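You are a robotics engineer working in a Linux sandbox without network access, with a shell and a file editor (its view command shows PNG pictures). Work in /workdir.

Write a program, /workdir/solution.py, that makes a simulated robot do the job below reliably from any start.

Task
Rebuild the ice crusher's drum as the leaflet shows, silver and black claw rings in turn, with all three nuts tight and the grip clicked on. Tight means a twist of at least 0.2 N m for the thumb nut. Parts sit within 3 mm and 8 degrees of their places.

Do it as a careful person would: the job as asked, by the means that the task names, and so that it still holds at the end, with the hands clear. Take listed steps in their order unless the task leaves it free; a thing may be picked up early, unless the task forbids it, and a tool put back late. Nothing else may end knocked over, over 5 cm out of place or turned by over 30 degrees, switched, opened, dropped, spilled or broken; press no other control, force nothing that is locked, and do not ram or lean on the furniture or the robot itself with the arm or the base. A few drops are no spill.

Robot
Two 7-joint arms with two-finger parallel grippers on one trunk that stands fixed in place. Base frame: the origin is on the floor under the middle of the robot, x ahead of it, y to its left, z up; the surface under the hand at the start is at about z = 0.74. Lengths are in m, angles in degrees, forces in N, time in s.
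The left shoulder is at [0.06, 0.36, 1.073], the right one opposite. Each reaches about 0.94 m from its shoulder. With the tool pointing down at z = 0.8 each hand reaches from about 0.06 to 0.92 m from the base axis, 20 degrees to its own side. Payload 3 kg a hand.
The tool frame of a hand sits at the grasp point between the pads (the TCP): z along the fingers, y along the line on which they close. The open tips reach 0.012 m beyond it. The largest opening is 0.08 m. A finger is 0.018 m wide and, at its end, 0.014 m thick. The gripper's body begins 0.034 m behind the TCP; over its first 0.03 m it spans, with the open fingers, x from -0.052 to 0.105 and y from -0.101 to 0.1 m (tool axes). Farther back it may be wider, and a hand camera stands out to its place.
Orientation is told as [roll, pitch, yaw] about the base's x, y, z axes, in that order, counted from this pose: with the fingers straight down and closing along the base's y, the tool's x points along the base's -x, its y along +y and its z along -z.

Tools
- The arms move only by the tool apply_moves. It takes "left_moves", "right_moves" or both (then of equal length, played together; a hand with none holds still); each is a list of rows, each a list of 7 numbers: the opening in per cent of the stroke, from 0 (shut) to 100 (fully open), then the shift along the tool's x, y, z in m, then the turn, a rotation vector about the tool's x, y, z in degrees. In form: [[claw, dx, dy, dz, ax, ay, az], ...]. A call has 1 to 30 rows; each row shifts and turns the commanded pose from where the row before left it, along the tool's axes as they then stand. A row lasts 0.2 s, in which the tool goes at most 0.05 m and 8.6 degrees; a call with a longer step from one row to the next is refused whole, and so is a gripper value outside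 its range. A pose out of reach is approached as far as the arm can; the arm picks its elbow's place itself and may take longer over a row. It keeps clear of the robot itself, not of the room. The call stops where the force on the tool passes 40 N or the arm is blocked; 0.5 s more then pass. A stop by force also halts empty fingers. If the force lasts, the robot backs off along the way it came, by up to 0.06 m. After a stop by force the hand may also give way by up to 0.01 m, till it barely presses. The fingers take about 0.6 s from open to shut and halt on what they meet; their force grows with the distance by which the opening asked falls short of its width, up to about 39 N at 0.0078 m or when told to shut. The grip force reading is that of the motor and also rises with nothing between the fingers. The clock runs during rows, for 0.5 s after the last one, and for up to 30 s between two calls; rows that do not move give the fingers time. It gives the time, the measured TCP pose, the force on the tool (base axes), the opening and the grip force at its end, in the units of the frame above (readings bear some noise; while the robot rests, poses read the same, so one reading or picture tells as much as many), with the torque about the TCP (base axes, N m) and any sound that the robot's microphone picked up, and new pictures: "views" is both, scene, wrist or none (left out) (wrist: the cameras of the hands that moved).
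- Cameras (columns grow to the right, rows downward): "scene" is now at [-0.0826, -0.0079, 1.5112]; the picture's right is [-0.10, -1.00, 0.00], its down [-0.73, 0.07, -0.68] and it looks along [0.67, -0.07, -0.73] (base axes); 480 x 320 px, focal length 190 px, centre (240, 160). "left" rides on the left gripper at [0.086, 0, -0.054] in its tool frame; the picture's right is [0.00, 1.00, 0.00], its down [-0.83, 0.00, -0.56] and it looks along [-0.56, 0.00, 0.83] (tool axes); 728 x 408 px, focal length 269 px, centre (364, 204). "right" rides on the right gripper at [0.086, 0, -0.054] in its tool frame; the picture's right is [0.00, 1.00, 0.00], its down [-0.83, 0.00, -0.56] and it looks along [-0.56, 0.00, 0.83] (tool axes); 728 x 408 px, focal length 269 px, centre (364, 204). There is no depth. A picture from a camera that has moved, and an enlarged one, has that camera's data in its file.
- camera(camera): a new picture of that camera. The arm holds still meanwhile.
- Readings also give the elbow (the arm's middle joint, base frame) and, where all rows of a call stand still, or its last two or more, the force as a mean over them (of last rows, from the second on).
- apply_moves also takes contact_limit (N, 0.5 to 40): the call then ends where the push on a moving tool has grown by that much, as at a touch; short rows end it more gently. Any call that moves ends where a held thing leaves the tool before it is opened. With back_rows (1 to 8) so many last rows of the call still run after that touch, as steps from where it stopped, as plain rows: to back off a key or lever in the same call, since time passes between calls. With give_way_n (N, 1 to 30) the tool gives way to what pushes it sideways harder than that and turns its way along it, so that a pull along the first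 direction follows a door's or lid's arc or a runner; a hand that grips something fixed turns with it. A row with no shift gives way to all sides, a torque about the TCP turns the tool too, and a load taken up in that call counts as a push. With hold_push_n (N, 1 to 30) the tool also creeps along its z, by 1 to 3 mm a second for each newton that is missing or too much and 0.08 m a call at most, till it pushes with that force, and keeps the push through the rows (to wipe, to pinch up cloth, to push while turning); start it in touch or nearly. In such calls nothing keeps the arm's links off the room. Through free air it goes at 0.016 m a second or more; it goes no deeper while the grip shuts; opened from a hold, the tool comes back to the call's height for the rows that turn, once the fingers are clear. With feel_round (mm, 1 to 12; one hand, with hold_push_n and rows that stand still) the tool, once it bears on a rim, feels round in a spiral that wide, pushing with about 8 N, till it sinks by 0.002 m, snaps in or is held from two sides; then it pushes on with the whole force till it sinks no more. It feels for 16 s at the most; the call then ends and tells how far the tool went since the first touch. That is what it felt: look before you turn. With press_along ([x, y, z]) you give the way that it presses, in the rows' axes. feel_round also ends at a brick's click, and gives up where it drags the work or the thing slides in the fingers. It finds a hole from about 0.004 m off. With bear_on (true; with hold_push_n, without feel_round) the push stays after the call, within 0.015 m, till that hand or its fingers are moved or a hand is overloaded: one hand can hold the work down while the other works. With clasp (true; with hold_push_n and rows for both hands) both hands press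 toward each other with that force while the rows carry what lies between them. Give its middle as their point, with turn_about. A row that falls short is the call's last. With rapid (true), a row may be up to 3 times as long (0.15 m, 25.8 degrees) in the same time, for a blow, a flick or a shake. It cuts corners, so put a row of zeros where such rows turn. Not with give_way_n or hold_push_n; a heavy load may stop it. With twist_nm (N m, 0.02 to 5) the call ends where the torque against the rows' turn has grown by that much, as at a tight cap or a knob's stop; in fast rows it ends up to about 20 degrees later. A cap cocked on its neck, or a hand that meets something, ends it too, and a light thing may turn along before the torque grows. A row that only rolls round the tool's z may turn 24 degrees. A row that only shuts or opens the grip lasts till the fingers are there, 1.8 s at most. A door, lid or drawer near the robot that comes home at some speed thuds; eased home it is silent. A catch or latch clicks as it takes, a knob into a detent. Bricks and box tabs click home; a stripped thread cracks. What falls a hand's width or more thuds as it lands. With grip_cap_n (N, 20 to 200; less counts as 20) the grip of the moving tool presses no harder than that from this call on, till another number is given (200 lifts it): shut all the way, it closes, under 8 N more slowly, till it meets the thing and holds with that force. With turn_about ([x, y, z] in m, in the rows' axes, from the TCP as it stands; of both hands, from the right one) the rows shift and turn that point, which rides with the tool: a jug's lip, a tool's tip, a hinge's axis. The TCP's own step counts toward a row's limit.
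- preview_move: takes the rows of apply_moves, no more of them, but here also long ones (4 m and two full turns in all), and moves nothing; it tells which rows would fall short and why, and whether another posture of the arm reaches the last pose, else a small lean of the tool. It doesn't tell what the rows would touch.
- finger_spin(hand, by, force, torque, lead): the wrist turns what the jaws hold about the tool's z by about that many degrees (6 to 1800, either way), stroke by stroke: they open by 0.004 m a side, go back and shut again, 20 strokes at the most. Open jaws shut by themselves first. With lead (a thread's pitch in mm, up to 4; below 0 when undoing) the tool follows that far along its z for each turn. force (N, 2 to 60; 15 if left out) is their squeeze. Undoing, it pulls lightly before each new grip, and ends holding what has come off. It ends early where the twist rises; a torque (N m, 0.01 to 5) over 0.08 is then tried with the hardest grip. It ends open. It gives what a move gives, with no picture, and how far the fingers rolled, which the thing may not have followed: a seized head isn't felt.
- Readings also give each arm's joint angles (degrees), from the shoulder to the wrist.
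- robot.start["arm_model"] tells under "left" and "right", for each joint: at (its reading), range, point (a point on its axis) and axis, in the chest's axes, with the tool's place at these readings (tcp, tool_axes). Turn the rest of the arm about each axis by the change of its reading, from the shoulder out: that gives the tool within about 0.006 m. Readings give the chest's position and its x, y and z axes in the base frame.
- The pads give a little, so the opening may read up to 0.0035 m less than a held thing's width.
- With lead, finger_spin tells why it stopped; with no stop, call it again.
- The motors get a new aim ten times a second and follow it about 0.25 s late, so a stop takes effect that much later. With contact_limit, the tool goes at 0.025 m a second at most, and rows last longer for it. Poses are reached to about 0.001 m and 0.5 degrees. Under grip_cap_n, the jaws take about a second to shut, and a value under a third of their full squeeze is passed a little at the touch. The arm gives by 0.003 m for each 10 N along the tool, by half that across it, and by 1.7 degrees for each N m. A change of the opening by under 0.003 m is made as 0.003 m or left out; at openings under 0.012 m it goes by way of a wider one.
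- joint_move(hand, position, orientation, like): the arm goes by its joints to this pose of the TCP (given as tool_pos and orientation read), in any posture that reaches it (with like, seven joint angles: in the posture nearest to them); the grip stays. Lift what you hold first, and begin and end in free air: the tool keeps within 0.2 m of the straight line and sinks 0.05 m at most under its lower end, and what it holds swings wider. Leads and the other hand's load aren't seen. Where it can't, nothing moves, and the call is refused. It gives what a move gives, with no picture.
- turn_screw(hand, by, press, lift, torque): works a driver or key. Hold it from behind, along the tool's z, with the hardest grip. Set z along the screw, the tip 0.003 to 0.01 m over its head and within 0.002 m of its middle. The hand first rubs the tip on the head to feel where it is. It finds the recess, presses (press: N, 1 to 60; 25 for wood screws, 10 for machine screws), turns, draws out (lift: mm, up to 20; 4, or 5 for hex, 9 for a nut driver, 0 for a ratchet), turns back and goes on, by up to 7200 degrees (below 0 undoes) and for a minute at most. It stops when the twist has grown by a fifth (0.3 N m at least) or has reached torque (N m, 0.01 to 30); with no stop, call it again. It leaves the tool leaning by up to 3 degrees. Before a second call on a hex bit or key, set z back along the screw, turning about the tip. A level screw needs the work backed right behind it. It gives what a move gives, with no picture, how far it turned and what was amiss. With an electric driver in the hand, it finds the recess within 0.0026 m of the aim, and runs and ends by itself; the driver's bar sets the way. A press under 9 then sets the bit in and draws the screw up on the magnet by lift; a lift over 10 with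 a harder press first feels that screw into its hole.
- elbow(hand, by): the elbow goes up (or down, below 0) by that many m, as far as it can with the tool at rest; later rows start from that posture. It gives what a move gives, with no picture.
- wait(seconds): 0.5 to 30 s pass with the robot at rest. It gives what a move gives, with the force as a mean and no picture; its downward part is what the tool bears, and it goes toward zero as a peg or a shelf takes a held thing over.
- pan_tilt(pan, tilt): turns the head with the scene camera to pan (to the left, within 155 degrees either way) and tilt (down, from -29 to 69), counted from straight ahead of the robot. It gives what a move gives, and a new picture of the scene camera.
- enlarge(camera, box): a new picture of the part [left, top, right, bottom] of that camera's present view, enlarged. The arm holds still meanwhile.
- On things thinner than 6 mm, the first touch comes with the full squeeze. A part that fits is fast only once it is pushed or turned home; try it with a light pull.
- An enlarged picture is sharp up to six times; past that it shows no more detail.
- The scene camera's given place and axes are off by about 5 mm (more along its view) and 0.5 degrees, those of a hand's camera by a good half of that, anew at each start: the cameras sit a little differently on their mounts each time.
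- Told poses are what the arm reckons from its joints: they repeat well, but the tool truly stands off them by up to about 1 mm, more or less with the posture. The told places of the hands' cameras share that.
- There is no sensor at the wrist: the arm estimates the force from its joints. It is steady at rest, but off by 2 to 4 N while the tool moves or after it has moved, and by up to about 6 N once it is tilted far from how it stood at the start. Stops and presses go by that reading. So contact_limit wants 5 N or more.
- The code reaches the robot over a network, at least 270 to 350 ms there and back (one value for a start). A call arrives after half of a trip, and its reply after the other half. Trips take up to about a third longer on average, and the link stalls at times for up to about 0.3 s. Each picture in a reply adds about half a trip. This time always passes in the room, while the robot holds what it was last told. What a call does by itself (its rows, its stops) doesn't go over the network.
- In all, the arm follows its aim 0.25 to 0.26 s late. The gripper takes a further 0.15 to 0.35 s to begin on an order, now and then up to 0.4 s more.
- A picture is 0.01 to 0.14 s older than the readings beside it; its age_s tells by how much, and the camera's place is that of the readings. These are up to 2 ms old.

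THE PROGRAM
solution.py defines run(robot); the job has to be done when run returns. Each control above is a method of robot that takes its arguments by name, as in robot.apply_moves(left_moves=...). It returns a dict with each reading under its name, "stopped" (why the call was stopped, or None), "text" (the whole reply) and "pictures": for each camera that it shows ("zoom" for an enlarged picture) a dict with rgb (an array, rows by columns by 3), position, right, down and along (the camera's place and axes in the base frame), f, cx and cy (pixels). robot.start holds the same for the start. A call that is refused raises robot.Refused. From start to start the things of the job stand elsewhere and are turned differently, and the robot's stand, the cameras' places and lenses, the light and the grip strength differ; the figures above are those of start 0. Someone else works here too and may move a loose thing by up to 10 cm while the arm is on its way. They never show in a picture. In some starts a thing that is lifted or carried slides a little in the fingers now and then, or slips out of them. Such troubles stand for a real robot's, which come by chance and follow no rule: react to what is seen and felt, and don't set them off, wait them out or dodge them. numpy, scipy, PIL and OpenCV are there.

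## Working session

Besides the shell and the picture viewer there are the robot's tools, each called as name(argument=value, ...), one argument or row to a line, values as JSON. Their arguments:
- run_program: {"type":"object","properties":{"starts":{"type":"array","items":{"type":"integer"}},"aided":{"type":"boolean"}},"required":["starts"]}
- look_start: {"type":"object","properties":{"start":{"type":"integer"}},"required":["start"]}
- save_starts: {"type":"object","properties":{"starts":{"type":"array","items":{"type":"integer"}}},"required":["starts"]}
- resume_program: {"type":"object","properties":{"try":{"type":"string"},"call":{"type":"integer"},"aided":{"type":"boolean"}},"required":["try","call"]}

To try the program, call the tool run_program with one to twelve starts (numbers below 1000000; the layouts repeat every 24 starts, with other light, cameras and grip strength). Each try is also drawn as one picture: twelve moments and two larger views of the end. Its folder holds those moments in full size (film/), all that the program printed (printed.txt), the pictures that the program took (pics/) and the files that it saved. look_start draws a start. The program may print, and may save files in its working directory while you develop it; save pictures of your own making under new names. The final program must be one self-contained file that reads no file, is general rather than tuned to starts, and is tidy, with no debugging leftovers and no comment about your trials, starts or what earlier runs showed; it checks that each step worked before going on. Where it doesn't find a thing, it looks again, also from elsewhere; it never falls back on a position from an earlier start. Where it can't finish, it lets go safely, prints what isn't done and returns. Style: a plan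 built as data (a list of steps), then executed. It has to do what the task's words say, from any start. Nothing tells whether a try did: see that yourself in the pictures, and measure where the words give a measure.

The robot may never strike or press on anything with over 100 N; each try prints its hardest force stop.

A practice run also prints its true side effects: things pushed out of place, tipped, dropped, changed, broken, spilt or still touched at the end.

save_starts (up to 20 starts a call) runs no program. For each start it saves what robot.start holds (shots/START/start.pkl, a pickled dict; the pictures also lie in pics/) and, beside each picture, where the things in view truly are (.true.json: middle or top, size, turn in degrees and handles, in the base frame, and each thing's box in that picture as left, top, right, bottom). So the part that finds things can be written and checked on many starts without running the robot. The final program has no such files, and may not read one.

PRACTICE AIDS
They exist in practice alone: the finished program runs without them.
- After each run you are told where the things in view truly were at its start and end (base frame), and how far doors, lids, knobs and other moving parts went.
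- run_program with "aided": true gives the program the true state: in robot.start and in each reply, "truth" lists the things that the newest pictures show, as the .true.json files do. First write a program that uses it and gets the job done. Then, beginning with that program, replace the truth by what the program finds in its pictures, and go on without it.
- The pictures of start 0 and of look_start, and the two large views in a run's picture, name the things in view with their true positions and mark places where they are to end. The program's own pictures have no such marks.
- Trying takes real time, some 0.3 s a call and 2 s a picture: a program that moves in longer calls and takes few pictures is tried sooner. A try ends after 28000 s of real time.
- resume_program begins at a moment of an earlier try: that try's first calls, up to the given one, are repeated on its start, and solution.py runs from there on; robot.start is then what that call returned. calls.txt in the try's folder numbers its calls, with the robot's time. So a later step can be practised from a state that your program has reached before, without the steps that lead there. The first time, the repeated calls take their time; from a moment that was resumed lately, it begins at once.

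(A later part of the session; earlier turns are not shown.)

```bash
cd /workdir && cat src/e_find.py
```

```text
# ---------------------------------------------------------------- finding parts

TABLE, MAT, NEST = 0.740, 0.012, 0.011
CELL, LEVEL, BINS = 1.25 * MM, 4 * MM, 8
LEVEL_POSE, UPSIDE_DOWN, ON_SIDE = np.eye(4), turn("x", 180), turn("x", 90)


def tilts(degrees, directions):
    return [turn("z", a) @ turn("x", d) @ turn("z", -a) for d in degrees for a in directions]


def propped(period):
    """Every tilt, about 25 degrees apart, for a shape with this symmetry."""
    return [T for d in range(22, 170, 23) for T in tilts([d], np.arange(0, period, 26 / np.sin(np.radians(d))))]


class Kind:
    """A sort of part.

    period is its symmetry about its own axis, lies lists the ways it may rest with the likelier ones first,
    twins are turns that a picture may confuse with the true pose, and tint bounds its colour against the mat's,
    as log2 of red to green, blue to green, and green.
    """

    def __init__(self, name, shape, period, sure, tint, lies, twins=()):
        self.name, self.shape, self.period, self.sure, self.lies = name, shape, period, sure, [*lies, propped(period)]
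        self.tint, self.twins = np.array(tint).T, [LEVEL_POSE, *twins]
        self.stencils = {}

    def stencil(self, stage):
        """For each lie: its pose, edge points seen from above with their directions, inner points and spins."""
        if stage not in self.stencils:
            self.stencils[stage] = [self._stencil(lie) for lie in self.lies[stage]]
        return self.stencils[stage]

    def _stencil(self, lie):
        shape = self.shape
        T = shift(*-put(lie, shape.middle)) @ lie
        T = shift(z=-put(T, shape.points)[:, 2].min()) @ T
        index = shape.outline(put(inv(T), (0.01, 0.013, 10.0)))
        points, tangents = put(T, shape.points[index]), shape.tangents[index] @ T[:3, :3].T
        keep = (np.abs(tangents[:, 2]) < 0.8) & (points[:, 2] < 70 * MM)
        points, directions = points[keep], np.arctan2(tangents[keep, 1], tangents[keep, 0])
        reach = np.linalg.norm(points[:, :2], axis=1).max()
        chosen = scattered(np.c_[points / reach, np.cos(2 * directions), np.sin(2 * directions)], 48)
        inner = put(T, shape.bulk)
        inner = inner[inner[:, 2] < 25 * MM]
        period = self.period if abs(lie[2, 2]) > 0.999 else 360
        spins = np.linspace(0, period, int(np.ceil(np.radians(period) * reach / (2.6 * MM))), endpoint=False)
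        return T, points[chosen], directions[chosen], inner[np.linspace(0, len(inner) - 1, 14).astype(int)[1:-1]], spins


ROUND, EIGHT_WAYS = 1e-3, range(0, 360, 45)
METAL, TEAL = [(-0.1, 0.6), (-0.6, 0.2), (-1.3, 2)], [(-1.2, -0.1), (-0.4, 0.1), (-3, -0.2)]
SILVER, BLACK = ring_shape(30), ring_shape(0)
STAND = Kind("base", BASE, 360, 1.0, TEAL, [[LEVEL_POSE], [], []],
             [about(BASE.middle, turn("z", a)) for a in (-6, -3, 3, 6, 174, 177, 180, 183, 186)])
PLATE = Kind("top plate", plate_shape(), 360, 1.1, TEAL, [[LEVEL_POSE], tilts([14], EIGHT_WAYS), []])
CRANK = Kind("crank", crank_shape(), 360, 1.05, METAL,
             [[LEVEL_POSE], tilts([9], (90, 270)) + tilts([18], EIGHT_WAYS), tilts([90], (0, 180))])
COMB = Kind("comb", comb_shape(), 360, 1.2, METAL, [[LEVEL_POSE], tilts([18], EIGHT_WAYS), [UPSIDE_DOWN, turn("y", 90)]],
            [turn("z", 180), about((0, 0, 0.007), UPSIDE_DOWN)])
RING = Kind("ring", BLACK, 60, 0.85, [(-0.3, 0.9), (-0.9, 0.5), (-6, 2)],
            [[LEVEL_POSE], tilts([18], (0, 30)), [UPSIDE_DOWN] + tilts([158], (0, 30))])
NUT = Kind("nut", nut_shape(), ROUND, 1.4, [(0.8, 5), (-1, 0.5), (-4, 1)], [[LEVEL_POSE], tilts([25, 45, 65], [0]), [ON_SIDE]])
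BUSH = Kind("bush", bush_shape(), ROUND, 1.35, [(0, 1.3), (-3, -0.15), (-2.5, 2)],
            [[LEVEL_POSE, UPSIDE_DOWN], tilts([25, 45, 135, 155], [0]), tilts([70, 90], [0])],
            [about((0, 0, 0.002), UPSIDE_DOWN)])
GRIP = Kind("grip", grip_shape(), ROUND, 1.05, [(-0.4, 0.7), (-0.7, 0.4), (-7, -0.6)],
            [[ON_SIDE], tilts([68, 112], [0]), [LEVEL_POSE, UPSIDE_DOWN]], [about((0, 0, 0.02), UPSIDE_DOWN)])


class Sheet:
    """A view's edge directions and colours on level planes at and above a place, less the edges of the given parts."""

    def __init__(self, view, place, extents, parts):
        self.view, self.floor, self.rim = view, place[2], int(0.1 / CELL)
        axes = [middle + np.arange(-extent, extent, CELL) for middle, extent in zip(place, extents)]
        self.spots = np.stack(np.meshgrid(*axes, indexing="ij"), -1)
        self.planes, self.tints = {}, {}
        outlines = [put(part.pose, Edges(part.shape, part.pose, view, 0, most=2000).points) for part in parts]
        self.unexplained = 1 - view.covered(np.vstack([np.zeros((0, 3)), *outlines]), 3)

    def pixels(self, level):
        height = np.full((*self.spots.shape[:2], 1), self.floor + level * LEVEL)
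        return self.view.project(np.concatenate([self.spots, height], -1))

    def edges(self, level):
        if level not in self.planes:
            pixels = self.pixels(level)
            field = edge_field(sample(self.view.smooth(0.7), pixels), 0.7) * self.view.within(pixels)[..., None]
            field *= sample(self.unexplained, pixels)
            self.planes[level] = [np.pad((100 * field @ np.float32([np.cos(a), -np.sin(a)])).astype(np.int16), self.rim)
                                  for a in np.arange(BINS) * 2 * np.pi / BINS]
        return self.planes[level]

    def tinted(self, kind):
        if kind not in self.tints:
            colours = sample(self.view.colours, self.pixels(2))
            fits = ((colours > kind.tint[0]) & (colours < kind.tint[1])).all(2)
            self.tints[kind] = np.pad(200 * (fits.astype(np.int16) - 1), self.rim)
        return self.tints[kind]

    def matches(self, kind, stage, most):
        """The best places, as (score, pose), for this kind in each lie of one stage."""
        rows, columns = self.spots.shape[:2]
        for lie, points, directions, inner, spins in kind.stencil(stage):
            planes = [self.edges(level) for level in np.rint(points[:, 2] / LEVEL).astype(int)]
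            best, best_spin = np.zeros((rows, columns), np.int16), np.zeros((rows, columns))
            for spin in spins:
                cells = np.rint(put(turn("z", spin), np.vstack([points, inner]))[:, :2] / CELL).astype(int) + self.rim
                bins = np.rint((directions + np.radians(spin)) / np.pi * BINS).astype(int) % BINS
                layers = [plane[k] for plane, k in zip(planes, bins)] + [self.tinted(kind)] * len(inner)
                total = np.zeros_like(best)
                for layer, (i, j) in zip(layers, cells):
                    total += layer[i:i + rows, j:j + columns]
                best_spin[total > best] = spin
                np.maximum(best, total, out=best)
            for _ in range(most):
                i, j = np.unravel_index(best.argmax(), best.shape)
                if best[i, j] > 700:
                    yield best[i, j] / 4800, shift(*self.spots[i, j], self.floor) @ turn("z", best_spin[i, j]) @ lie
                cv2.circle(best, (int(j), int(i)), int(12 * MM / CELL), 0, -1)


class Part:
    """A part as it was seen."""

    def __init__(self, kind, T, shape=None, merit=0.0):
        self.kind, self.pose, self.shape, self.merit, self.darkest = kind, T, shape or kind.shape, merit, 0.0

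    @property
    def middle(self):
        return put(self.pose, self.shape.middle)

    def shade(self, view):
        """How bright a ring's claws are against the mat."""
        claws = ngon(0.021, 6, 27 + 30 * (self.shape is SILVER)) @ np.eye(2, 3) + 0.004 * UP
        return np.median(sample(view.colours, view.project(put(self.pose, claws)))[:, 2])

    def dye(self, black):
        """Make this a black or a silver ring: their claws stand differently to the bore."""
        shape = BLACK if black else SILVER
        if self.kind is RING and shape is not self.shape:
            self.pose, self.shape = self.pose @ turn("z", 30), shape

    def points(self):
        return put(self.pose, np.vstack([self.shape.bulk, self.shape.points[::5]]))

    @property
    def foot(self):
        points = put(self.pose, self.shape.points)
        return points[points[:, 2].argmin()]

    def settle(self):
        """Stand the part on the table or on the mat. A round one is spun till its x axis is level."""
        foot = self.foot[2]
        if foot < TABLE + MAT + 5 * MM:
            self.pose = shift(z=TABLE + MAT * (foot > TABLE + MAT / 2) - foot) @ self.pose
        if self.kind.period == ROUND:
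            across = np.cross(UP, self.pose[:3, 2])
            self.pose = self.pose @ turn("z", heading((across if across @ across > 0.02 else (1, 0, 0)) @ self.pose[:3, :3]))

    def overlaps(self, other):
        if np.linalg.norm(self.middle - other.middle) > self.shape.radius + other.shape.radius:
            return False
        distances = cKDTree(other.points() * (1, 1, 0.4)).query(self.points() * (1, 1, 0.4))[0]
        cleat = other.kind is STAND and self.middle[2] < other.pose[2, 3] - 2 * MM and (distances < NEST).mean() > 0.7
        return cleat or (distances < 1.8 * MM).mean() > 0.35


def clear_views(views, point):
    """The views that show the point, the nearest first."""
    showing = [view for view in views if view.within(view.project(point), 15) and not view.blocked(point[None])[0]]
    return sorted(showing, key=lambda view: np.linalg.norm(view.eye - point))


def levelled(T, pivot, may_lie=True):
    """T turned about the pivot till its axis is upright or, if it may and that is nearer, level."""
    axis = T[:3, 2]
    aim = unit(axis * (1, 1, 0) if may_lie and abs(axis[2]) < 0.7 else np.copysign(UP, axis[2]))
    return about(pivot, pose(Rotation.align_vectors([aim], [axis])[0].as_matrix())) @ T


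def best_lie(shape, starts, views, ranges, reaches):
    """The best fit from any of the starts. A tilted pose has to fit clearly better than a level one."""
    def fitted(T, tilt):
        start = aligned(shape, T, views, ranges, step=reaches[0] / 2.5)
        return Fit(shape, start, views, spread(5, tilt, 6, ranges[2] + 0.4), reaches, most=200)

    free = max((fitted(T, 0.4 if shape is BASE and T is not starts[0] else 7) for T in starts), key=lambda fit: fit.score)
    level = levelled(free.pose, put(free.pose, shape.middle))
    if apart(level, free.pose)[1] > 16:
        return free
    return max(fitted(level, 0.4), free, key=lambda fit: fit.score - 0.05 * (fit is free))


def three_views(views, point):
    """The nearest view of the point and two from farther off; none if fewer than two show it."""
    showing = clear_views(views, point)
    return [showing[0], *showing[1:5][-2:]] if len(showing) > 1 else []


def resting(part, others):
    """Whether the part lies on the table, on the mat or on one of the others."""
    height = part.foot[2] - TABLE
    touches = (cKDTree(other.points()).query(part.points())[0].min() < 5 * MM for other in others)
    return height > -6 * MM and (height < MAT + 7 * MM or any(touches))


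def confirmed(kind, T, likeness, views, others):
    """The part that a match stands for, with its pose fitted to the nearest views; None if they don't bear it out."""
    near = three_views(views, put(T, kind.shape.middle))
    if not near:
        return None
    fit = best_lie(kind.shape, [T @ twin for twin in kind.twins], near, (6, 6, 8), (3, 2, 1.2))
    part = Part(kind, fit.pose, merit=fit.score + likeness - 0.5 * (fit.score < 0.45))
    if part.foot[2] > TABLE + MAT + 4 * MM:
        part.merit = min(part.merit, 0.0)
    return part if fit.score > 0.36 and part.merit > -1.1 and resting(part, others) else None


def scrutinised(part, views, others):
    """A doubtful part fitted anew, from many tilts, to enlarged views; None if they don't bear it out."""
    def rating(fit):
        return np.mean([Fit(shape, fit.pose, [view], spread(1, 1.5), (1.2, 0.6), most=200).score for view in views])

    shape = part.shape
    starts = [about(part.middle, tilt) @ part.pose @ twin
              for tilt in [LEVEL_POSE, *tilts((20, 42), range(0, 360, 60))] for twin in part.kind.twins]
    fits = [Fit(shape, aligned(shape, T, views, (6, 6, 8), step=1.2), views, spread(5, 10), (4, 2.5, 1.5), most=150) for T in starts]
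    fit = best_lie(shape, [max(fits, key=rating).pose], views, (1, 1, 1), (2, 1.2))
    part = Part(part.kind, fit.pose, merit=rating(fit) - 0.42)
    return part if part.merit > 0 and resting(part, others) else None


def searches(views, places):
    """Ever wider searches, each as the stages of lies to try, a penalty, and the views with where to look in them."""
    all_over = [(view, (*put(view.camera, (0, 0, 0.28))[:2], TABLE + MAT / 2), (0.23, 0.28)) for view in views[1::2]]
    near_by = [(view, place, (0.13, 0.13)) for place in places for view in clear_views(views, place + 0.14 * UP)[:6:2]]
    return [([0], 0.0, all_over), ([1], 0.05, all_over), ([2], 0.15, all_over), ([0, 1, 2], 0.1, near_by), ([3], 0.2, near_by)]


def best_of(candidates, wanted, known):
    found = []
    for part in sorted(filter(None, candidates), key=lambda p: -p.merit):
        room = sum(other.kind is part.kind for other in found) < wanted.get(part.kind, 0)
        if room and not any(part.overlaps(other) for other in [*found, *known]):
            found.append(part)
    return found


def find_parts(views, wanted, known, earlier, places, look_closer):
    """Up to the wanted number of each kind, apart from the known parts.

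    It first looks where the parts were earlier. Odd lies, and the heights of the given places, are tried where needed.
    What stays doubtful is put to the test with look_closer(part, views), which takes these views again, enlarged.
    """
    candidates = [confirmed(part.kind, part.pose @ turn("z", 30 * (part.shape is SILVER)), -0.45, views, [*earlier, *known])
                  for part in earlier if wanted.get(part.kind)]
    found = best_of(candidates, wanted, known)
    for stages, penalty, regions in searches(views, places):
        sure = [part for part in found if part.merit > 0]
        lacking = {kind: count - sum(part.kind is kind for part in sure) for kind, count in wanted.items()}
        matches = {kind: [] for kind in wanted if lacking[kind]}
        for region in regions if matches else ():
            sheet = Sheet(*region, [*sure, *known])
            for kind, stage in product(matches, stages):
                matches[kind] += sheet.matches(kind, stage, lacking[kind] + 2)
        for kind in matches:
            tries = 3 * lacking[kind] + 6 * (1 + max(stages))
            for likeness, T in sorted(matches[kind], key=lambda match: -match[0]):
                if tries and not any(Part(kind, T).overlaps(other) for other in [*sure, *known]):
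                    candidates.append(confirmed(kind, T, likeness - kind.sure - penalty, views, [*found, *earlier, *known]))
                    found, tries = best_of(candidates, wanted, known), tries - 1
                    sure = [part for part in found if part.merit > 0]
    for _ in range(8):
        part = next((part for part in found if part.merit <= 0), None)
        if part is not None:
            candidates = [other for other in candidates if other and not (other.kind is part.kind and other.overlaps(part))]
            close = look_closer(part, three_views(views, part.middle))
            candidates.append(scrutinised(part, close, [other for other in [*found, *known] if other is not part]) if close else None)
            found = best_of(candidates, wanted, known)
    for part in found:
        part.darkest = min(map(part.shade, clear_views(views, part.middle)[:8]), default=0.0)
        part.settle()
    return [part for part in found if part.merit > 0]


def on_blue(view, pixels):
    return (np.abs(sample(view.colours, pixels)) < (0.13, 0.13, 0.9)).all(-1)


def find_mat(views):
    """Points that cover the top of the mat."""
    spots = np.stack(np.meshgrid(np.arange(0.2, 1.1, 2 * MM), np.arange(-0.7, 0.7, 2 * MM), [TABLE + MAT]), -1)[:, :, 0]
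    blue, seen = np.zeros(spots.shape[:2]), np.zeros(spots.shape[:2])
    for view in views:
        pixels = view.project(spots)
        near = view.within(pixels) & (np.linalg.norm(spots - view.eye, axis=2) < 0.46)
        blue += near & on_blue(view, pixels)
        seen += near
    mask = cv2.morphologyEx((blue > 0.5 * seen).astype(np.uint8), cv2.MORPH_OPEN, np.ones((7, 7), np.uint8))
    outlines = cv2.findContours(mask, cv2.RETR_EXTERNAL, cv2.CHAIN_APPROX_SIMPLE)[0]
    if outlines:
        mask[:] = 0
        cv2.fillPoly(mask, [np.rint(cv2.boxPoints(cv2.minAreaRect(max(outlines, key=cv2.contourArea)))).astype(np.int32)], 1)
    return spots[mask > 0]


def stereo(first, second, parts):
    """Points of whatever stands up from the table in two neighbouring views, less the parts and the fingers."""
    if put(inv(first.camera), second.eye)[0] < 0:
        first, second = second, first
    lens = np.array([[first.f, 0, first.centre[0]], [0, first.f, first.centre[1]], [0, 0, 1]])
    between, size = inv(second.camera) @ first.camera, tuple(int(n) for n in first.size)
    *frames, depths = cv2.stereoRectify(lens, None, lens, None, size, between[:3, :3].copy(), between[:3, 3:].copy())[:5]
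    maps = [cv2.initUndistortRectifyMap(lens, None, frames[k], frames[k + 2], size, cv2.CV_32FC1) for k in (0, 1)]
    pair = [cv2.copyMakeBorder(cv2.remap(cv2.GaussianBlur(view.rgb, (0, 0), 0.7), *grid, cv2.INTER_LINEAR),
                               0, 0, 144, 0, cv2.BORDER_CONSTANT) for view, grid in zip((first, second), maps)]
    matcher = cv2.StereoSGBM_create(16, 128, 5, P1=600, P2=3600, disp12MaxDiff=1, uniquenessRatio=15,
                                    speckleWindowSize=50, speckleRange=1, mode=cv2.STEREO_SGBM_MODE_HH)
    disparity = matcher.compute(*pair)[:, 144:].astype(np.float32) / 16
    points = put(first.camera, cv2.reprojectImageTo3D(disparity, depths)[disparity >= 16] @ frames[0])
    points = points[(points[:, 2] > TABLE + MAT + 5 * MM) & (np.linalg.norm(points - first.eye, axis=1) < 0.48)]
    for view in (first, second):
        known = sum(view.covered(np.vstack([put(T, np.vstack([shape.bulk, shape.points])) for shape, T in things]), width)
                    for things, width in ((view.blocks, 25), ([(part.shape, part.pose) for part in parts], 13)))
        points = points[view.within(view.project(points))]
        column, row = view.project(points).astype(int).T
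        points = points[known[row, column] == 0]
    return points


def find_clutter(pairs, parts, mat, cell=5 * MM):
    """Points on everything else that stands on the table. Those on the smooth mat and those afloat are false."""
    seen = [np.unique(np.floor(stereo(*pair, parts) / cell), axis=0, return_counts=True) for pair in pairs]
    clouds = [(cells[counts >= 3] + 0.5) * cell for cells, counts in seen]
    points = np.unique(np.vstack(clouds), axis=0)
    witnesses = sum(cKDTree(cloud).query(points)[0] < 2.5 * cell for cloud in clouds if len(cloud))
    neighbours = cKDTree(points).query_ball_point(points, 4 * cell, return_length=True)
    see_through = sum(view.within(view.project(points)) & on_blue(view, view.project(points)) for view, _ in pairs)
    off_mat = cKDTree(mat[:, :2]).query(points[:, :2])[0] > cell
    points = points[off_mat & (see_through < 2) & ((witnesses >= 2) & (neighbours >= 6) | (neighbours >= 30))]
    tree = cKDTree(points)
    count, thing = connected_components(tree.sparse_distance_matrix(tree, 3 * cell))
    foot, size = np.full(count, np.inf), np.bincount(thing, minlength=count)
    np.minimum.at(foot, thing, points[:, 2] - TABLE)
    return points[((foot < 0.04) | (foot < 0.13) & (size >= 25))[thing]]
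```

```bash
cd /workdir && cat src/f_grasp.py && sed -n 1,420p src/g_job.py
```

```text
# ---------------------------------------------------------------- grasps

class Grasp(NamedTuple):
    tool: np.ndarray    # in the part's frame
    width: float
    lean: float         # between the tool's axis and the part's
    cost: float
    skews: tuple        # by how much the hand may come in turned; the part swings into line as the fingers shut


def pinches(centre, width, spins, cost=0.0, backs=(3, 5, 7, 8, 9.5), skews=(), frame=LEVEL_POSE):
    """Grasps on two opposite faces: spun about the frame's axis, leaned about the closing line, and drawn back (mm)."""
    tools = [(shift(*np.array(centre) * MM) @ frame @ upright((0, 0, 0), spin) @ turn("y", lean) @ shift(z=-back * MM), back)
             for spin in spins for lean in range(-165, 181, 15) for back in backs]
    return [Grasp(tool, width * MM, round(angle(tool[:3, 2], -UP)), cost + 0.03 * back, (0, *skews)) for tool, back in tools]


def by_faces(centres, thickness):
    """Grasps on top and bottom, for a flat part that stands on its edge."""
    return [grasp for centre in centres for grasp in pinches(centre, thickness, ALONG_Y, 1.5, (3, 7, 10), SLIGHT, ON_SIDE)]


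def ring_grasps(phase):
    """By the hub's flats or corners, or across the tips of two claws."""
    return (pinches((0, 0, 11.5), 26, range(30, 360, 60), 0, (7, 8)) + pinches((0, 0, 11.5), 26, range(0, 360, 60), 0.6, (7, 8))
            + pinches((0, 0, 2.5), 68, range(phase + 14, phase + 374, 60), 3.0, (6, 10)))


ALL_ROUND, ALONG_X, ALONG_Y = range(0, 360, 15), (90, 270), (0, 180)
SLIGHT, WIDE = (-15, 15), (-15, 15, -30, 30, -42, 42)
GRASPS = {
    SILVER: ring_grasps(30),
    BLACK: ring_grasps(0),
    COMB.shape: [grasp for x, y, width, spins, cost, skews in (
        (0, -22, 16, ALONG_X, 0.0, SLIGHT), (0, 27, 16, ALONG_X, 0.3, SLIGHT), (0, -28, 16, ALONG_X, 0.5, WIDE[:4]),
        (0, 33, 16, ALONG_X, 1.5, WIDE[:4]), (0, -34, 16, ALONG_X, 1.5, WIDE[:4]),
        (0, 0, 76, ALONG_Y, 2.0, ()), (-5, 0, 76, ALONG_Y, 2.5, ()), (5, 0, 76, ALONG_Y, 2.5, ()))
        for grasp in pinches((x, y, 7), width, spins, cost, (3, 5, 7, 8, 9.5, 12), skews)]
    + by_faces([(0, y, 7) for y in (-34, -26, 26, 34)], 14),
    PLATE.shape: (pinches((22, 0, 5), 40, ALONG_Y, skews=SLIGHT) + pinches((0, 0, 5), 40, ALONG_Y, 0.5, skews=SLIGHT)
                  + pinches((47, 30, 5), 18, ALONG_X, 1.0, skews=SLIGHT) + pinches((47, -30, 5), 18, ALONG_X, 1.0, skews=SLIGHT)
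                  + by_faces([(-14, -14, 5), (-14, 14, 5), (50, 0, 5), (47, -33, 5), (47, 33, 5)], 10)),
    BUSH.shape: pinches((0, 0, 6.5), 28, ALL_ROUND, backs=(5, 7.5, 9.5)),
    NUT.shape: (pinches((0, 0, 6), 26.7, ALL_ROUND, backs=(5, 8, 9.5))
                + pinches((0, 0, 6), 12, ALONG_Y, 1.0, (5, 9.5), SLIGHT, ON_SIDE)),
    CRANK.shape: (pinches((0, 0, 9), 24, ALONG_Y, 0, (5, 8)) + pinches((0, 0, 9), 24, (30, 150, 210, 330), 0.5, (5, 8))
                  + pinches((0, 0, 9), 24, (45, 135, 225, 315), 1.0, (5, 8, 12))
                  + pinches((-24, 0, 4.5), 15.3, ALONG_Y, 2.0, skews=WIDE[:4])
                  + pinches((-50, 0, 4.5), 16.2, ALONG_Y, 3.0, skews=WIDE[:4])
                  + by_faces([(x, 0, 4.5) for x in (-30, -45, -60)], 9)),
    GRIP.shape: (pinches((0, 0, 12), 22, ALL_ROUND, 0.0, (3.3, 5)) + pinches((0, 0, 29), 22, ALL_ROUND, 0.1, (3.3, 5, 7.5))
                 + pinches((0, 0, 20), 22, ALL_ROUND, 0.3, (3.3, 7.5), WIDE)
                 + pinches((0, 0, 6), 22, ALL_ROUND, 1.0, (3.3, 7.5), WIDE) + pinches((0, 0, 33), 22, ALL_ROUND, 1.0, (7.5,), WIDE)
                 + pinches((0, 0, 20), 40, ALONG_Y, 1.0, (3.3, 7.5, 11), WIDE[:4], ON_SIDE)),
}


class Choice(NamedTuple):
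    """A way to take a part, and where it goes from there: home, over to the other hand, or aside. Or a way to push it."""
    part: Part
    hand: Hand
    grasp: Grasp
    skew: float
    play: float
    onward: str
    push: np.ndarray = None

    @property
    def tool(self):
        tool = self.part.pose @ self.grasp.tool
        return about(put(tool, (0, 0, 6 * MM)), turn("z", self.skew)) @ tool if self.skew else tool

    @property
    def opening(self):
        skew = np.radians(abs(self.skew))
        return min(STROKE, (self.grasp.width + 0.018 * np.sin(skew)) / np.cos(skew) + self.play)


def crowding(tool, opening, hazards, most=np.inf):
    """The cost of bringing the open hand to this pose. A hazard is points, and for margins (mm) the cost per mm inside."""
    cost = 0.0
    for points, margins in hazards:
        room = clearance(tool, opening, points, 0.06) / MM if cost < most else np.inf
        cost += sum(weight * max(0.0, margin - room) for margin, weight in margins.items())
    return cost


def cheapest(options, *surcharges, most=1000.0):
    """Options (cost, thing) in the order of their cost plus surcharges, which are worked out only where needed."""
    heap = [(cost, number, 0) for number, (cost, _) in enumerate(options)]
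    heapq.heapify(heap)
    while heap and heap[0][0] < most:
        cost, number, paid = heapq.heappop(heap)
        if paid == len(surcharges):
            yield cost, options[number][1]
        else:
            heapq.heappush(heap, (cost + surcharges[paid](options[number][1]), number, paid + 1))


# ---------------------------------------------------------------- the plan

class Step(NamedTuple):
    name: str
    kind: Kind
    shape: Shape
    seat: np.ndarray    # where the part ends, in the base's frame
    tip: float          # the top of the post that it goes on
    threaded: float     # the height from which the post guides it home
    finish: str         # slide, press or screw

    @property
    def most_lean(self):
        return 0 if self.finish == "screw" else 30

    @property
    def slack(self):
        """How far above its seat the part may be seen. What goes on both rods is drawn down by their nuts."""
        return (4.5 if self.kind in (COMB, PLATE) else 2.5) * MM


SHAFT, RODS, PIN = 0.1375, 0.1055, 0.137
CRANK_SEAT = shift(z=0.1075)


def level_steps(level):
    colour, shape = (("silver", SILVER), ("black", BLACK))[level % 2]
    return [Step(f"{colour} ring {level + 1}", RING, shape, shift(z=0.014 * level), SHAFT, 0.102, "slide"),
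            Step(f"comb {level + 1}", COMB, COMB.shape, shift(0.047, 0, 0.014 * level), RODS, 0.095, "slide")]


PLAN = [
    *(step for level in range(6) for step in level_steps(level)),
    Step("top plate", PLATE, PLATE.shape, shift(z=0.084), SHAFT, 0.097, "slide"),
    Step("bush", BUSH, BUSH.shape, shift(z=0.094), SHAFT, 0.101, "press"),
    Step("first rod nut", NUT, NUT.shape, shift(0.047, 0.030, 0.094), RODS, RODS - 0.0035, "screw"),
    Step("second rod nut", NUT, NUT.shape, shift(0.047, -0.030, 0.094), RODS, RODS - 0.0035, "screw"),
    Step("crank", CRANK, CRANK.shape, CRANK_SEAT, SHAFT, 0.112, "slide"),
    Step("thumb nut", NUT, NUT.shape, shift(z=0.1255), SHAFT, SHAFT - 0.0035, "screw"),
    Step("grip", GRIP, GRIP.shape, shift(-0.080, 0, 0.1165), PIN, 0.128, "press"),
]
PITCH, SNUG, TIGHT = 1.25 * MM, 0.32, 0.48
PUSHES = ((15, 0.003), (28, 0.003), (40, 0.003), (40, 0.005))   # the force in N, and the step that sets the speed
TRAVEL, STAND_OFF, HOVER, LONGEST_SLIDE = 0.955, 0.06, SHAFT + 0.035, 0.088
MEETING_PLACE, TURNING_PLACE = (0.54, 0.0, 1.04), (0.52, 0.22, 1.12)
TRIES = 8
SURVEYS = [     # two rows of pictures, each as x, spin and lean, and their distances to the side
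    (((0.44, 0, 20), (0.64, 0, 15)), (0.10, 0.17, 0.24, 0.31)),
    (((0.54, 0, 20), (0.82, 180, -20)), (0.04, 0.11, 0.18, 0.25)),
    (((0.38, 0, 20), (0.72, 180, -20)), (0.17, 0.24, 0.31, 0.38)),
]
WAYS = {"home": 0.0, "over": 4.0, "aside": 3.0}     # what it costs to go on from a grasp in each way
HOME, ASIDE = {"home": 0.0}, {"aside": 0.0}
PLAYS = ((0.012, 0.0), (0.007, 0.4), (0.004, 1.5))  # how much wider than the part the fingers open, and at what cost
MOST_CROWDING = 7.0
SHOVES = np.vstack([ngon(0.06, 16), ngon(0.03, 16)]) @ np.eye(2, 3)
LEANS = np.vstack([(0, 0), *(ngon(lean, 8 + lean // 2, lean) for lean in range(5, 51, 5))]) @ np.eye(2, 3)


# ---------------------------------------------------------------- moving about and looking

def raised(T, *others):
    """T lifted till the hand, turned as in any of these poses, passes over the posts."""
    tilt = np.radians(min(90, max(angle(S[:3, 2], -UP) for S in (T, *others))))
    height = TRAVEL + max(0.0, 0.105 * np.sin(tilt) - 0.036 * np.cos(tilt) - 0.012)
    return shift(z=max(0.0, height - T[2, 3])) @ T


def unhindered(stopped):
    if stopped:
        raise Trouble(f"the hand was stopped on its way: {stopped}")


class Bench:
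    """Both hands, and what they know of the table."""

    def __init__(self, robot):
        self.hands = [Hand(robot, "left"), Hand(robot, "right")]
        self.base, self.loose, self.done = None, [], []
        self.nest = None        # where the base belongs, while it stands elsewhere
        self.misses = []        # the poses at which the fingers failed in this step
        self.lost = []          # where the hands were in trouble since all parts were last seen
        self.tries = 0          # how often this step has failed
        self.at_post = False    # whether this step's part has been brought to its post
        self.mat = self.clutter = np.zeros((0, 3))

    def other(self, hand):
        return self.hands[hand is self.hands[0]]

    def route(self, hand, goal):
        """Up, across and down to the goal, swinging toward the robot if something tall stands in the way."""
        first, last = raised(hand.aim, goal), raised(goal, hand.aim)
        tall = self.clutter[self.clutter[:, 2] > TRAVEL - 0.05]
        routes = [[first, shift(-pull) @ first, shift(-pull) @ last, last] for pull in (0.0, 0.06, 0.12)]
        room = lambda route: min(0.02, *(clearance(T, STROKE, tall) for T in hand.path(route, 0.04, 15)))
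        return [*max(routes, key=room), goal]

    def swing(self, hand, goal):
        """Turn the hand a long way, to point as it does in the goal, high up on its own side."""
        start, end = (pose(T[:3, :3], np.multiply(TURNING_PLACE, (1, hand.sign, 1))) for T in (hand.aim, goal))
        unhindered(hand.sweep(raised(hand.aim), start) or hand.swing(end, hand.posture(goal)[1]))

    def travel(self, hand, goal, opening=None):
        if hand.offering:
            self.swing(hand, goal)
            hand.offering = False
        distance, degrees = apart(hand.aim, goal)
        unhindered(hand.sweep(*([goal] if distance < 0.02 and degrees < 10 else self.route(hand, goal)), opening=opening))

    def park(self, hand):
        if not hand.parked:
            self.travel(hand, hand.rest)

    def go(self, hand, goal, opening=None):
        """Bring a hand to a pose in free air, with the other one out of its way."""
        self.park(self.other(hand))
        self.travel(hand, goal, opening)

    def calibrate(self):
        for hand in self.hands:
            for x, lean in ((0.45, 20), (0.35, 30), (0.50, 10)):
                self.go(hand, upright((x, 0.22 * hand.sign, 1.0), lean=(0, lean, 0)))
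                if hand.calibrate():
                    break
            else:
                raise Trouble(f"the {hand.side} camera does not show its fingers")

    def built(self):
        return [Part(STAND, self.base)] + [Part(step.kind, self.base @ step.seat, step.shape) for step in self.done]

    def nest_points(self):
        top = [(x, y, -0.008 * (abs(x - 0.007) > 0.063 or abs(y) > 0.05 or self.nest is not None))
               for x in np.arange(-0.066, 0.082, 0.004) for y in np.arange(-0.06, 0.061, 0.004)]
        return put(self.base if self.nest is None else self.nest, top)

    def blocks(self, but=None):
        return [(part.shape, part.pose) for part in self.built() if part.kind is not but]

    def look_along(self, hand, x, spin, lean, sides):
        """A row of pictures from above, with the camera at this x and these distances to the hand's own side."""
        tool, views = upright((0, 0, 0), spin, (0, lean, 0)), []
        for side in sides:
            station = shift(*(x, side * hand.sign, 1.08) - (tool @ CAMERA_IN_TOOL)[:3, 3]) @ tool
            self.go(hand, station, STROKE)
            views.append(hand.look(blocks=self.blocks() if self.done else []))
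            views[-1].station = hand, station
        return views

    def look_closer(self, part, views):
        """These views again, enlarged round the part."""
        close = []
        for view in views:
            self.go(*view.station, STROKE)
            close.append(view.station[0].look_at(part.shape, part.pose, 0.02, self.blocks() if self.done else []))
        return close

    def likely_places(self):
        """Where a part that has got lost may lie: on the base, on the drum, or where a hand was in trouble."""
        top = max([0.0] + [step.seat[2, 3] + 0.008 for step in self.done])
        on_base = [put(self.base, (0.01, 0, z)) for z in sorted({-0.014, 0.0, min(top, 0.094), top})] if self.base is not None else []
        return on_base + [np.r_[place[:2], TABLE + z] for place in self.lost[-2:] for z in (0.01, 0.025)]

    def survey(self, caught=None):
        """Find the base, the loose parts, the mat and the clutter. While parts are missing, look again from other places."""
        to_do, rows, found = PLAN[len(self.done) + bool(caught):], [], []
        known = (self.built() if self.done else []) + ([caught] if caught else [])
        earlier = self.loose + ([] if self.done or self.base is None else [Part(STAND, self.base)])
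        wanted = Counter([STAND] * (not self.done) + [step.kind for step in to_do])
        for lines, sides in SURVEYS:
            fresh = [self.look_along(hand, *line, sides[::order]) for hand in self.hands for line, order in zip(lines, (-1, 1))]
            rows += fresh
            found += find_parts(sum(fresh, []), wanted - Counter(part.kind for part in found), known + found, earlier,
                                self.likely_places(), self.look_closer)
            self.base = next((part.pose for part in found if part.kind is STAND), self.base)
            if len(found) == sum(wanted.values()):
                self.lost = []
                break
        rings = sorted((part for part in found if part.kind is RING), key=lambda ring: ring.darkest)
        for rank, ring in enumerate(rings):
            ring.dye(rank < sum(step.shape is BLACK for step in to_do) if len(rings) == wanted[RING] else ring.darkest < -1.6)
        self.loose, self.mat = [part for part in found if part.kind is not STAND], find_mat(sum(rows, []))
        if self.base is None or not len(self.mat):
            raise Trouble("the base is not to be seen")
        self.clutter = find_clutter([pair for row in rows for pair in zip(row, row[1:])], found + known, self.mat)

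    def strays(self):
        """The loose parts that lie on the base or reach over it, the uppermost first."""
        def over(part):
            points = put(inv(self.base), part.points())
            return ((points > (*BASE.low[:2], -2 * MM)) & (points < BASE.high)).all(1).any()

        return sorted(filter(over, self.loose), key=lambda part: -part.middle[2])

    def inspect(self, hand, part):
        """Measure a loose part from near by."""
        view = hand.look_at(part.shape, part.pose, 0.012, [] if part.kind is STAND else self.blocks())
        fit = best_lie(part.shape, [part.pose @ twin for twin in part.kind.twins], [view], (9, 9, 0), (2.5, 1.5, 0.7, 0.4))
        if fit.score < 0.4:
            raise Trouble(f"the {part.kind.name} is not where it was seen")
        part.pose = fit.pose
        part.settle()

    def in_hand(self, hand, blocks=()):
        """Measure how the hand's load sits in the fingers."""
        shape, held = hand.load.shape, hand.load.pose
        view = hand.look_at(shape, hand.pose @ held, 0.008, blocks)
        fit = Fit(shape, view.tool @ held, [view], spread(2, 4))
        if fit.score < 0.6:
            starts = [view.tool @ turn("y", a) @ held @ turn("z", b) for a in (0, -10, 10, -20, 20) for b in (0, -10, 10)]
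            fits = [Fit(shape, aligned(shape, T, [view], (6, 6, 6)), [view], spread(3, 6), most=200) for T in starts]
            fit = max(fit, *fits, key=lambda f: f.score)
        if fit.score < 0.3:
            raise Trouble("the part is not to be seen in the hand")
        hand.load.pose = inv(view.tool) @ fit.pose

    def find_base(self, hand, blocks=()):
        """The base as this hand sees it from where it is. One picture tells little of depth, so its height is averaged."""
        low = 0.014 * sum(done.kind is RING for done in self.done) - 0.014
        around = put(self.base, [(x, y, z) for x in (-0.03, 0.07) for y in (-0.045, 0.045) for z in (low, 0.14)])
        view = hand.look(around, [*self.blocks(but=STAND), *blocks])
        fit = Fit(BASE, aligned(BASE, self.base, [view], (4, 4, 0), step=0.5), [view], spread(2, 0.25, 0.7, 1.0), (1.5, 0.7, 0.4))
        if fit.score < 0.35:
            return self.base
        hand.heights.append(fit.pose[2, 3])
        ray = put(fit.pose, (0, 0, RODS)) - view.eye
        base = shift(*ray / ray[2] * (np.mean(hand.heights) - fit.pose[2, 3])) @ fit.pose
        self.base = levelled(base, put(base, (0, 0, RODS)))
        return base

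    def find_seat(self, step, hand, blocks=()):
        """Measure the step's post; returns the pose of the seat on it."""
        base = self.find_base(hand, blocks)
        if step.kind is not GRIP:
            return base @ step.seat
        view = hand.look_at(CRANK.shape, self.base @ CRANK_SEAT, 0.008, [*self.blocks(but=CRANK), *blocks])
        fit = max((Fit(CRANK.shape, self.base @ CRANK_SEAT @ turn("z", a), [view], spread(1, 1, 3), (2, 1, 0.5))
                   for a in range(-14, 15, 2)), key=lambda f: f.score)
        if fit.score < 0.35:
            raise Trouble("the crank's pin is not to be seen")
        return fit.pose @ inv(CRANK_SEAT) @ step.seat

    def on_post(self, step, hand, seat, least):
        """Where the step's part is seen: on its seat with at least this score, or clearly caught above it; else None."""
        shape, corners, span = step.shape, put(seat, step.shape.corners(0.008)), step.tip - step.seat[2, 3] + 0.006

        def best(rises, cants, doubt):
            view = hand.look(np.vstack([corners, corners + rises[-1] * UP]), self.blocks())
            fits = [Fit(shape, shift(z=rise) @ seat @ cant, [view], doubt, (2.5, 1, 0.5), most=200) for rise in rises for cant in cants]
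            return max(((fit.score, fit.pose) for fit in fits if fit.pose[2, 3] > seat[2, 3] - 3.5 * MM), key=lambda f: f[0], default=(0, None))

        score, seated = best(np.array([-2, 0, 2]) * MM, [LEVEL_POSE], spread(0.5, 1, 3, 2))
        if score < 0.6:
            caught_score, caught = best(np.arange(0, span, 0.003), tilts([0], [0]) + tilts([7, 14], (0, 90, 180, 270)), spread(2, 4, 4, 2))
            if caught_score > max(0.55, score + 0.1):
                return caught
        return seated if score > least else None


# ---------------------------------------------------------------- choosing a grasp

class Planner(Bench):
    """Works out how to get at a part."""

    def hazards(self, part):
        """What the hand has to keep off at this part, the two tall sorts first."""
        near = lambda points, reach: points[np.linalg.norm(points[:, :2] - part.middle[:2], axis=1) < reach]
        table = np.stack(np.meshgrid(*[np.arange(-0.16, 0.16, 0.006)] * 2, [0]), -1).reshape(-1, 3) + (*part.middle[:2], TABLE)
        ground = np.vstack([near(table, 0.06), table[::4], near(self.mat, 0.06), near(self.mat[::29], 0.16)])
        others = np.vstack([self.nest_points()] + [p.points()[::3] for p in self.loose if p is not part])
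        built = np.vstack([self.nest_points()] + [p.points()[::7] for p in self.built()])
        clutter = near(self.clutter, 0.2)
        low = clutter[:, 2] < TABLE + 0.04
        return [(near(built, 0.25), {7: 0.3, 2.5: 10.0}), (clutter[~low], {16: 0.15, 6: 0.6, 0: 3.0}),
                (ground, {1.5: 3.0}), (part.points(), {1.5: 1.0}), (near(others, 0.2), {4: 0.4, 0: 1.0}), (clutter[low], {4: 0.2})]

    def seated(self, step, hand, held, near):
        """The tool's pose with the part on its seat, turned as its symmetry allows to suit the arm."""
        tools = [self.base @ step.seat @ turn("z", a) @ inv(held) for a in np.arange(0, 360, max(step.kind.period, 15))]
        return min(tools, key=lambda T: hand.effort(T) + abs(hand.unwound(T) - hand.unwound(near)) / 1000)

    def release_height(self, tool, opening):
        """How far above this pose the hand has to stay to keep off what is built."""
        points = np.vstack([part.points()[::2] for part in self.built()])
        points, low, high = points[points[:, 2] > tool[2, 3] - 0.06], -0.2 * MM, 0.16
        while high - low > 0.2 * MM:
            rise = (low + high) / 2
            free = clearance(shift(z=rise) @ tool, opening, points, 0.1, 2 * MM) > 1.2 * MM
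            low, high = (low, rise) if free else (rise, high)
        return max(high, 0.0)

    def way_home(self, step, hand, grasp, near):
        """The tool's poses over the post and at its lowest, and their cost; none if this grasp can't bring the part there."""
        seat, height = self.seated(step, hand, inv(grasp.tool), near), step.seat[2, 3]
        hover = shift(z=HOVER - height) @ seat
        rise = self.release_height(seat, grasp.width + 0.006) if hand.stretch(hover) < 1 else np.inf
        if rise > (0.5 * MM if step.finish == "screw" else step.threaded - height):
            return [], np.inf
        return [hover, shift(z=rise) @ seat], 3 * (rise > LONGEST_SLIDE) + 2 * hand.strain(seat) ** 6 + 3 * hand.stretch(hover) ** 2

    def partner(self, step, taker, held, width):
        """The cost and the grasp with which the taker gets a part that the other hand holds so, and can bring it home."""
        giver = put(inv(held), hand_points(width + 0.008))
        hazards = [(giver[::37], {1: 9.0}), (giver, {2.5: 4.0, 12: 0.1}),
                   (Part(step.kind, LEVEL_POSE, step.shape).points()[::3], {1.5: 1.0})]
        options = [(grasp.cost + grasp.lean / 30, grasp) for grasp in GRASPS[step.shape] if grasp.lean <= step.most_lean]
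        for cost, grasp in cheapest(options, lambda grasp: crowding(grasp.tool, grasp.width + 0.010, hazards, 6), most=6):
            if self.way_home(step, taker, grasp, taker.aim)[0]:
                return cost, grasp
        return np.inf, None

    @staticmethod
    def offered(step, held):
        """A nut goes on either way up, so the side that faces away from the hand counts as its top."""
        return held @ about(NUT.shape.middle, UPSIDE_DOWN) if step.kind is NUT and held[2, 2] < 0 else held

    def awkwardness(self, hand, tool):
        """The cost of reaching across, near the arm's limits, or to a pose that has failed before."""
        strain, stretch = hand.strain(tool), hand.stretch(tool)
        failed = sum(np.less(apart(miss, tool), (0.012, 25)).all() for miss in self.misses)
        return 4 * max(0, -hand.sign * tool[1, 3]) + strain ** 4 + 2 * stretch ** 2 + 4 * failed if strain < 0.95 and stretch < 1 else np.inf

    def options(self, step, part, ways):
        """Every choice for this part, with what it costs in free space."""
        steepest = 48 if part.middle[2] < TABLE + 0.035 else 70
        for grasp in GRASPS[step.shape]:
            tilt = angle(part.pose[:3, :3] @ grasp.tool[:3, 2], -UP)
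            skews = grasp.skews if tilt < steepest else ()
            rights = abs(grasp.tool[2, 1]) < 0.1 if step.kind is NUT else grasp.lean <= 60 and step.kind is not GRIP
            direct = "home" if grasp.lean <= step.most_lean else "over"
            onward = {way: ways[way] * (1 if rights or way == direct else 3) + grasp.lean / 30 * (way == "home")
                      for way in (direct, "aside") if way in ways}
            for skew, hand in product(skews, self.hands):
                cost = grasp.cost + tilt / 25 + abs(skew) / 15 + self.awkwardness(hand, Choice(part, hand, grasp, skew, 0, "").tool)
                for way, (play, extra) in product(onward, PLAYS):
                    yield cost + extra + onward[way], Choice(part, hand, grasp, skew, play, way)

    def pushes(self, part):
        """The better shifts to get this part away from tall things without meeting a kerb, each with its cost."""
        points, things = part.points()[::5, :2], np.vstack([self.nest_points(), self.clutter, self.mat, *map(Part.points, self.built())])
        posts = put(self.base, [(0, 0, 0), (0.047, 0.03, 0), (0.047, -0.03, 0)])
        tall = [cKDTree(things[:, :2]) for things in (posts, self.clutter[self.clutter[:, 2] > TABLE + 0.04])]
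        kerbs = cKDTree(things[things[:, 2] > part.foot[2] + 3 * MM, :2])

        def drawback(push):
            blocked = [(kerbs.query(points + t * push[:2])[0] < 3.5 * MM).mean() for t in np.linspace(0, 1, 7)]
            room = [min(tree.query((part.middle + push)[:2])[0], 0.14) for tree in tall]
            return 40 * (max(blocked) - blocked[0]) + 60 * (0.28 - sum(room)) + 25 * (push[0] + 0.06)

        costs = [drawback(push) for push in SHOVES]
        return [(cost, push) for cost, push in zip(costs, SHOVES) if cost < min(costs) + 7]

    def shoves(self, part):
        """Choices to push this part with a finger's end, roughly clear of all else, with what they cost in free space."""
        points, middle, floor = part.points()[::5], part.middle, part.foot[2]
        things, skyline = np.vstack([self.mat, *(points for points, _ in self.hazards(part)[:2])]), np.full((120, 120), TABLE)
        cells = lambda spots: tuple(np.clip((spots - middle)[:, :2] / 0.005 + 60, 0, 119).astype(int).T)
        np.maximum.at(skyline, cells(things), things[:, 2])
        tilted = Rotation.from_rotvec(LEANS, degrees=True).as_matrix()
        turns = (tilted[:, None] @ [upright((0, 0, 0), spin)[:3, :3] for spin in range(0, 360, 10)]).reshape(-1, 3, 3)
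        rises = np.resize([rise for rise in (0.003, 0.008, 0.013) if rise < np.ptp(points[:, 2]) - 0.005], len(turns))
        pushes = self.pushes(part)
        for opening, side in ((0.0, 1), (STROKE, 1), (STROKE, -1)):
            ends, probes = (FINGER_END + (0, opening / 2, 0)) * (1, side, 1) @ turns.transpose(0, 2, 1), hand_points(opening)
            probes, centres = probes[scattered(probes, 150)], ends.mean(1)
            for (cost, push), hand in product(pushes, self.hands):
                way = unit(push)
                behind = ((points - middle) @ way)[np.abs((points - middle) @ np.cross(UP, way)) < 0.014].min() - 0.005
                at = middle - centres + np.outer(behind - ((ends - centres[:, None]) @ way).max(1), way)
                at[:, 2] = floor + rises - ends[..., 2].min(1)
                free = np.flatnonzero(np.linalg.norm(at - WRIST * turns[..., 2] - hand.shoulder, axis=1) < REACH)
                for probe, moved in product(probes, (0 * push, push)):
                    spots = at[free] + turns[free] @ probe + moved
                    free = free[spots[:, 2] > skyline[cells(spots)] + 1 * MM]
                for k in free[:60]:
                    tool = pose(turns[k], at[k])
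                    choice = Choice(part, hand, Grasp(inv(part.pose) @ tool, opening, 0, 0, ()), 0, 0, "shove", push)
                    yield cost + 100 * rises[k] + angle(tool[:3, 2], -UP) / 25 + self.awkwardness(hand, tool), choice

    def choices(self, step, parts, ways):
        """The choices whose crowding is bearable, the cheapest first, each with its cost and its path on to the post."""
        hazards, known = {part: self.hazards(part) for part in parts}, {}

        def once(key, work, *arguments):
            if key not in known:
                known[key] = work(*arguments)
            return known[key]

        def squeeze(choice):
            tool, around = choice.tool, hazards[choice.part]
            cost = crowding(tool, choice.opening, around, MOST_CROWDING)
            for rise in (0.0, 0.04, 0.08)[:3 * (cost < MOST_CROWDING)]:
                cost = max(cost, crowding(shift(z=rise) @ tool @ shift(z=-STAND_OFF), max(choice.opening, 0.045), around[:2]))
            return cost if cost < MOST_CROWDING else np.inf

        def surcharge(choice):
            return once((choice.part, id(choice.grasp), choice.skew, choice.play), squeeze, choice)

        def onward(choice):
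            if choice.onward == "home":
                return once((choice.hand, id(choice.grasp)), self.way_home, step, choice.hand, choice.grasp, choice.tool)
            if choice.onward == "over":
                held, taker = self.offered(step, inv(choice.grasp.tool)), self.other(choice.hand)
                return [], once((taker, *held[:3, 2:].round(4).flat), self.partner, step, taker, held, choice.grasp.width)[0] / 2
            if choice.onward == "shove":
                path, around = [shift(*choice.push * t) @ choice.tool for t in (0.33, 0.67, 1)], hazards[choice.part]
                cost = max(crowding(tool, choice.opening, around[:3] + around[4:], MOST_CROWDING) for tool in path)
                return path, cost if cost < MOST_CROWDING else np.inf
            return [], 0.0

        options = [option for part in parts for option in (self.options(step, part, ways) if ways else self.shoves(part))]
        for cost, choice in cheapest(options, surcharge, lambda choice: onward(choice)[1]):
            yield cost, choice, onward(choice)[0]

    def choose(self, step, parts, ways):
        """The cheapest choice that the arm can carry out; None if there is none. With no ways to go on, it is a shove."""
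        for _, choice, home in islice(self.choices(step, parts, ways), 60):
            self.park(self.other(choice.hand))
            if choice.hand.reaches(raised(choice.tool @ shift(z=-STAND_OFF)), choice.tool, raised(choice.tool), *home):
```

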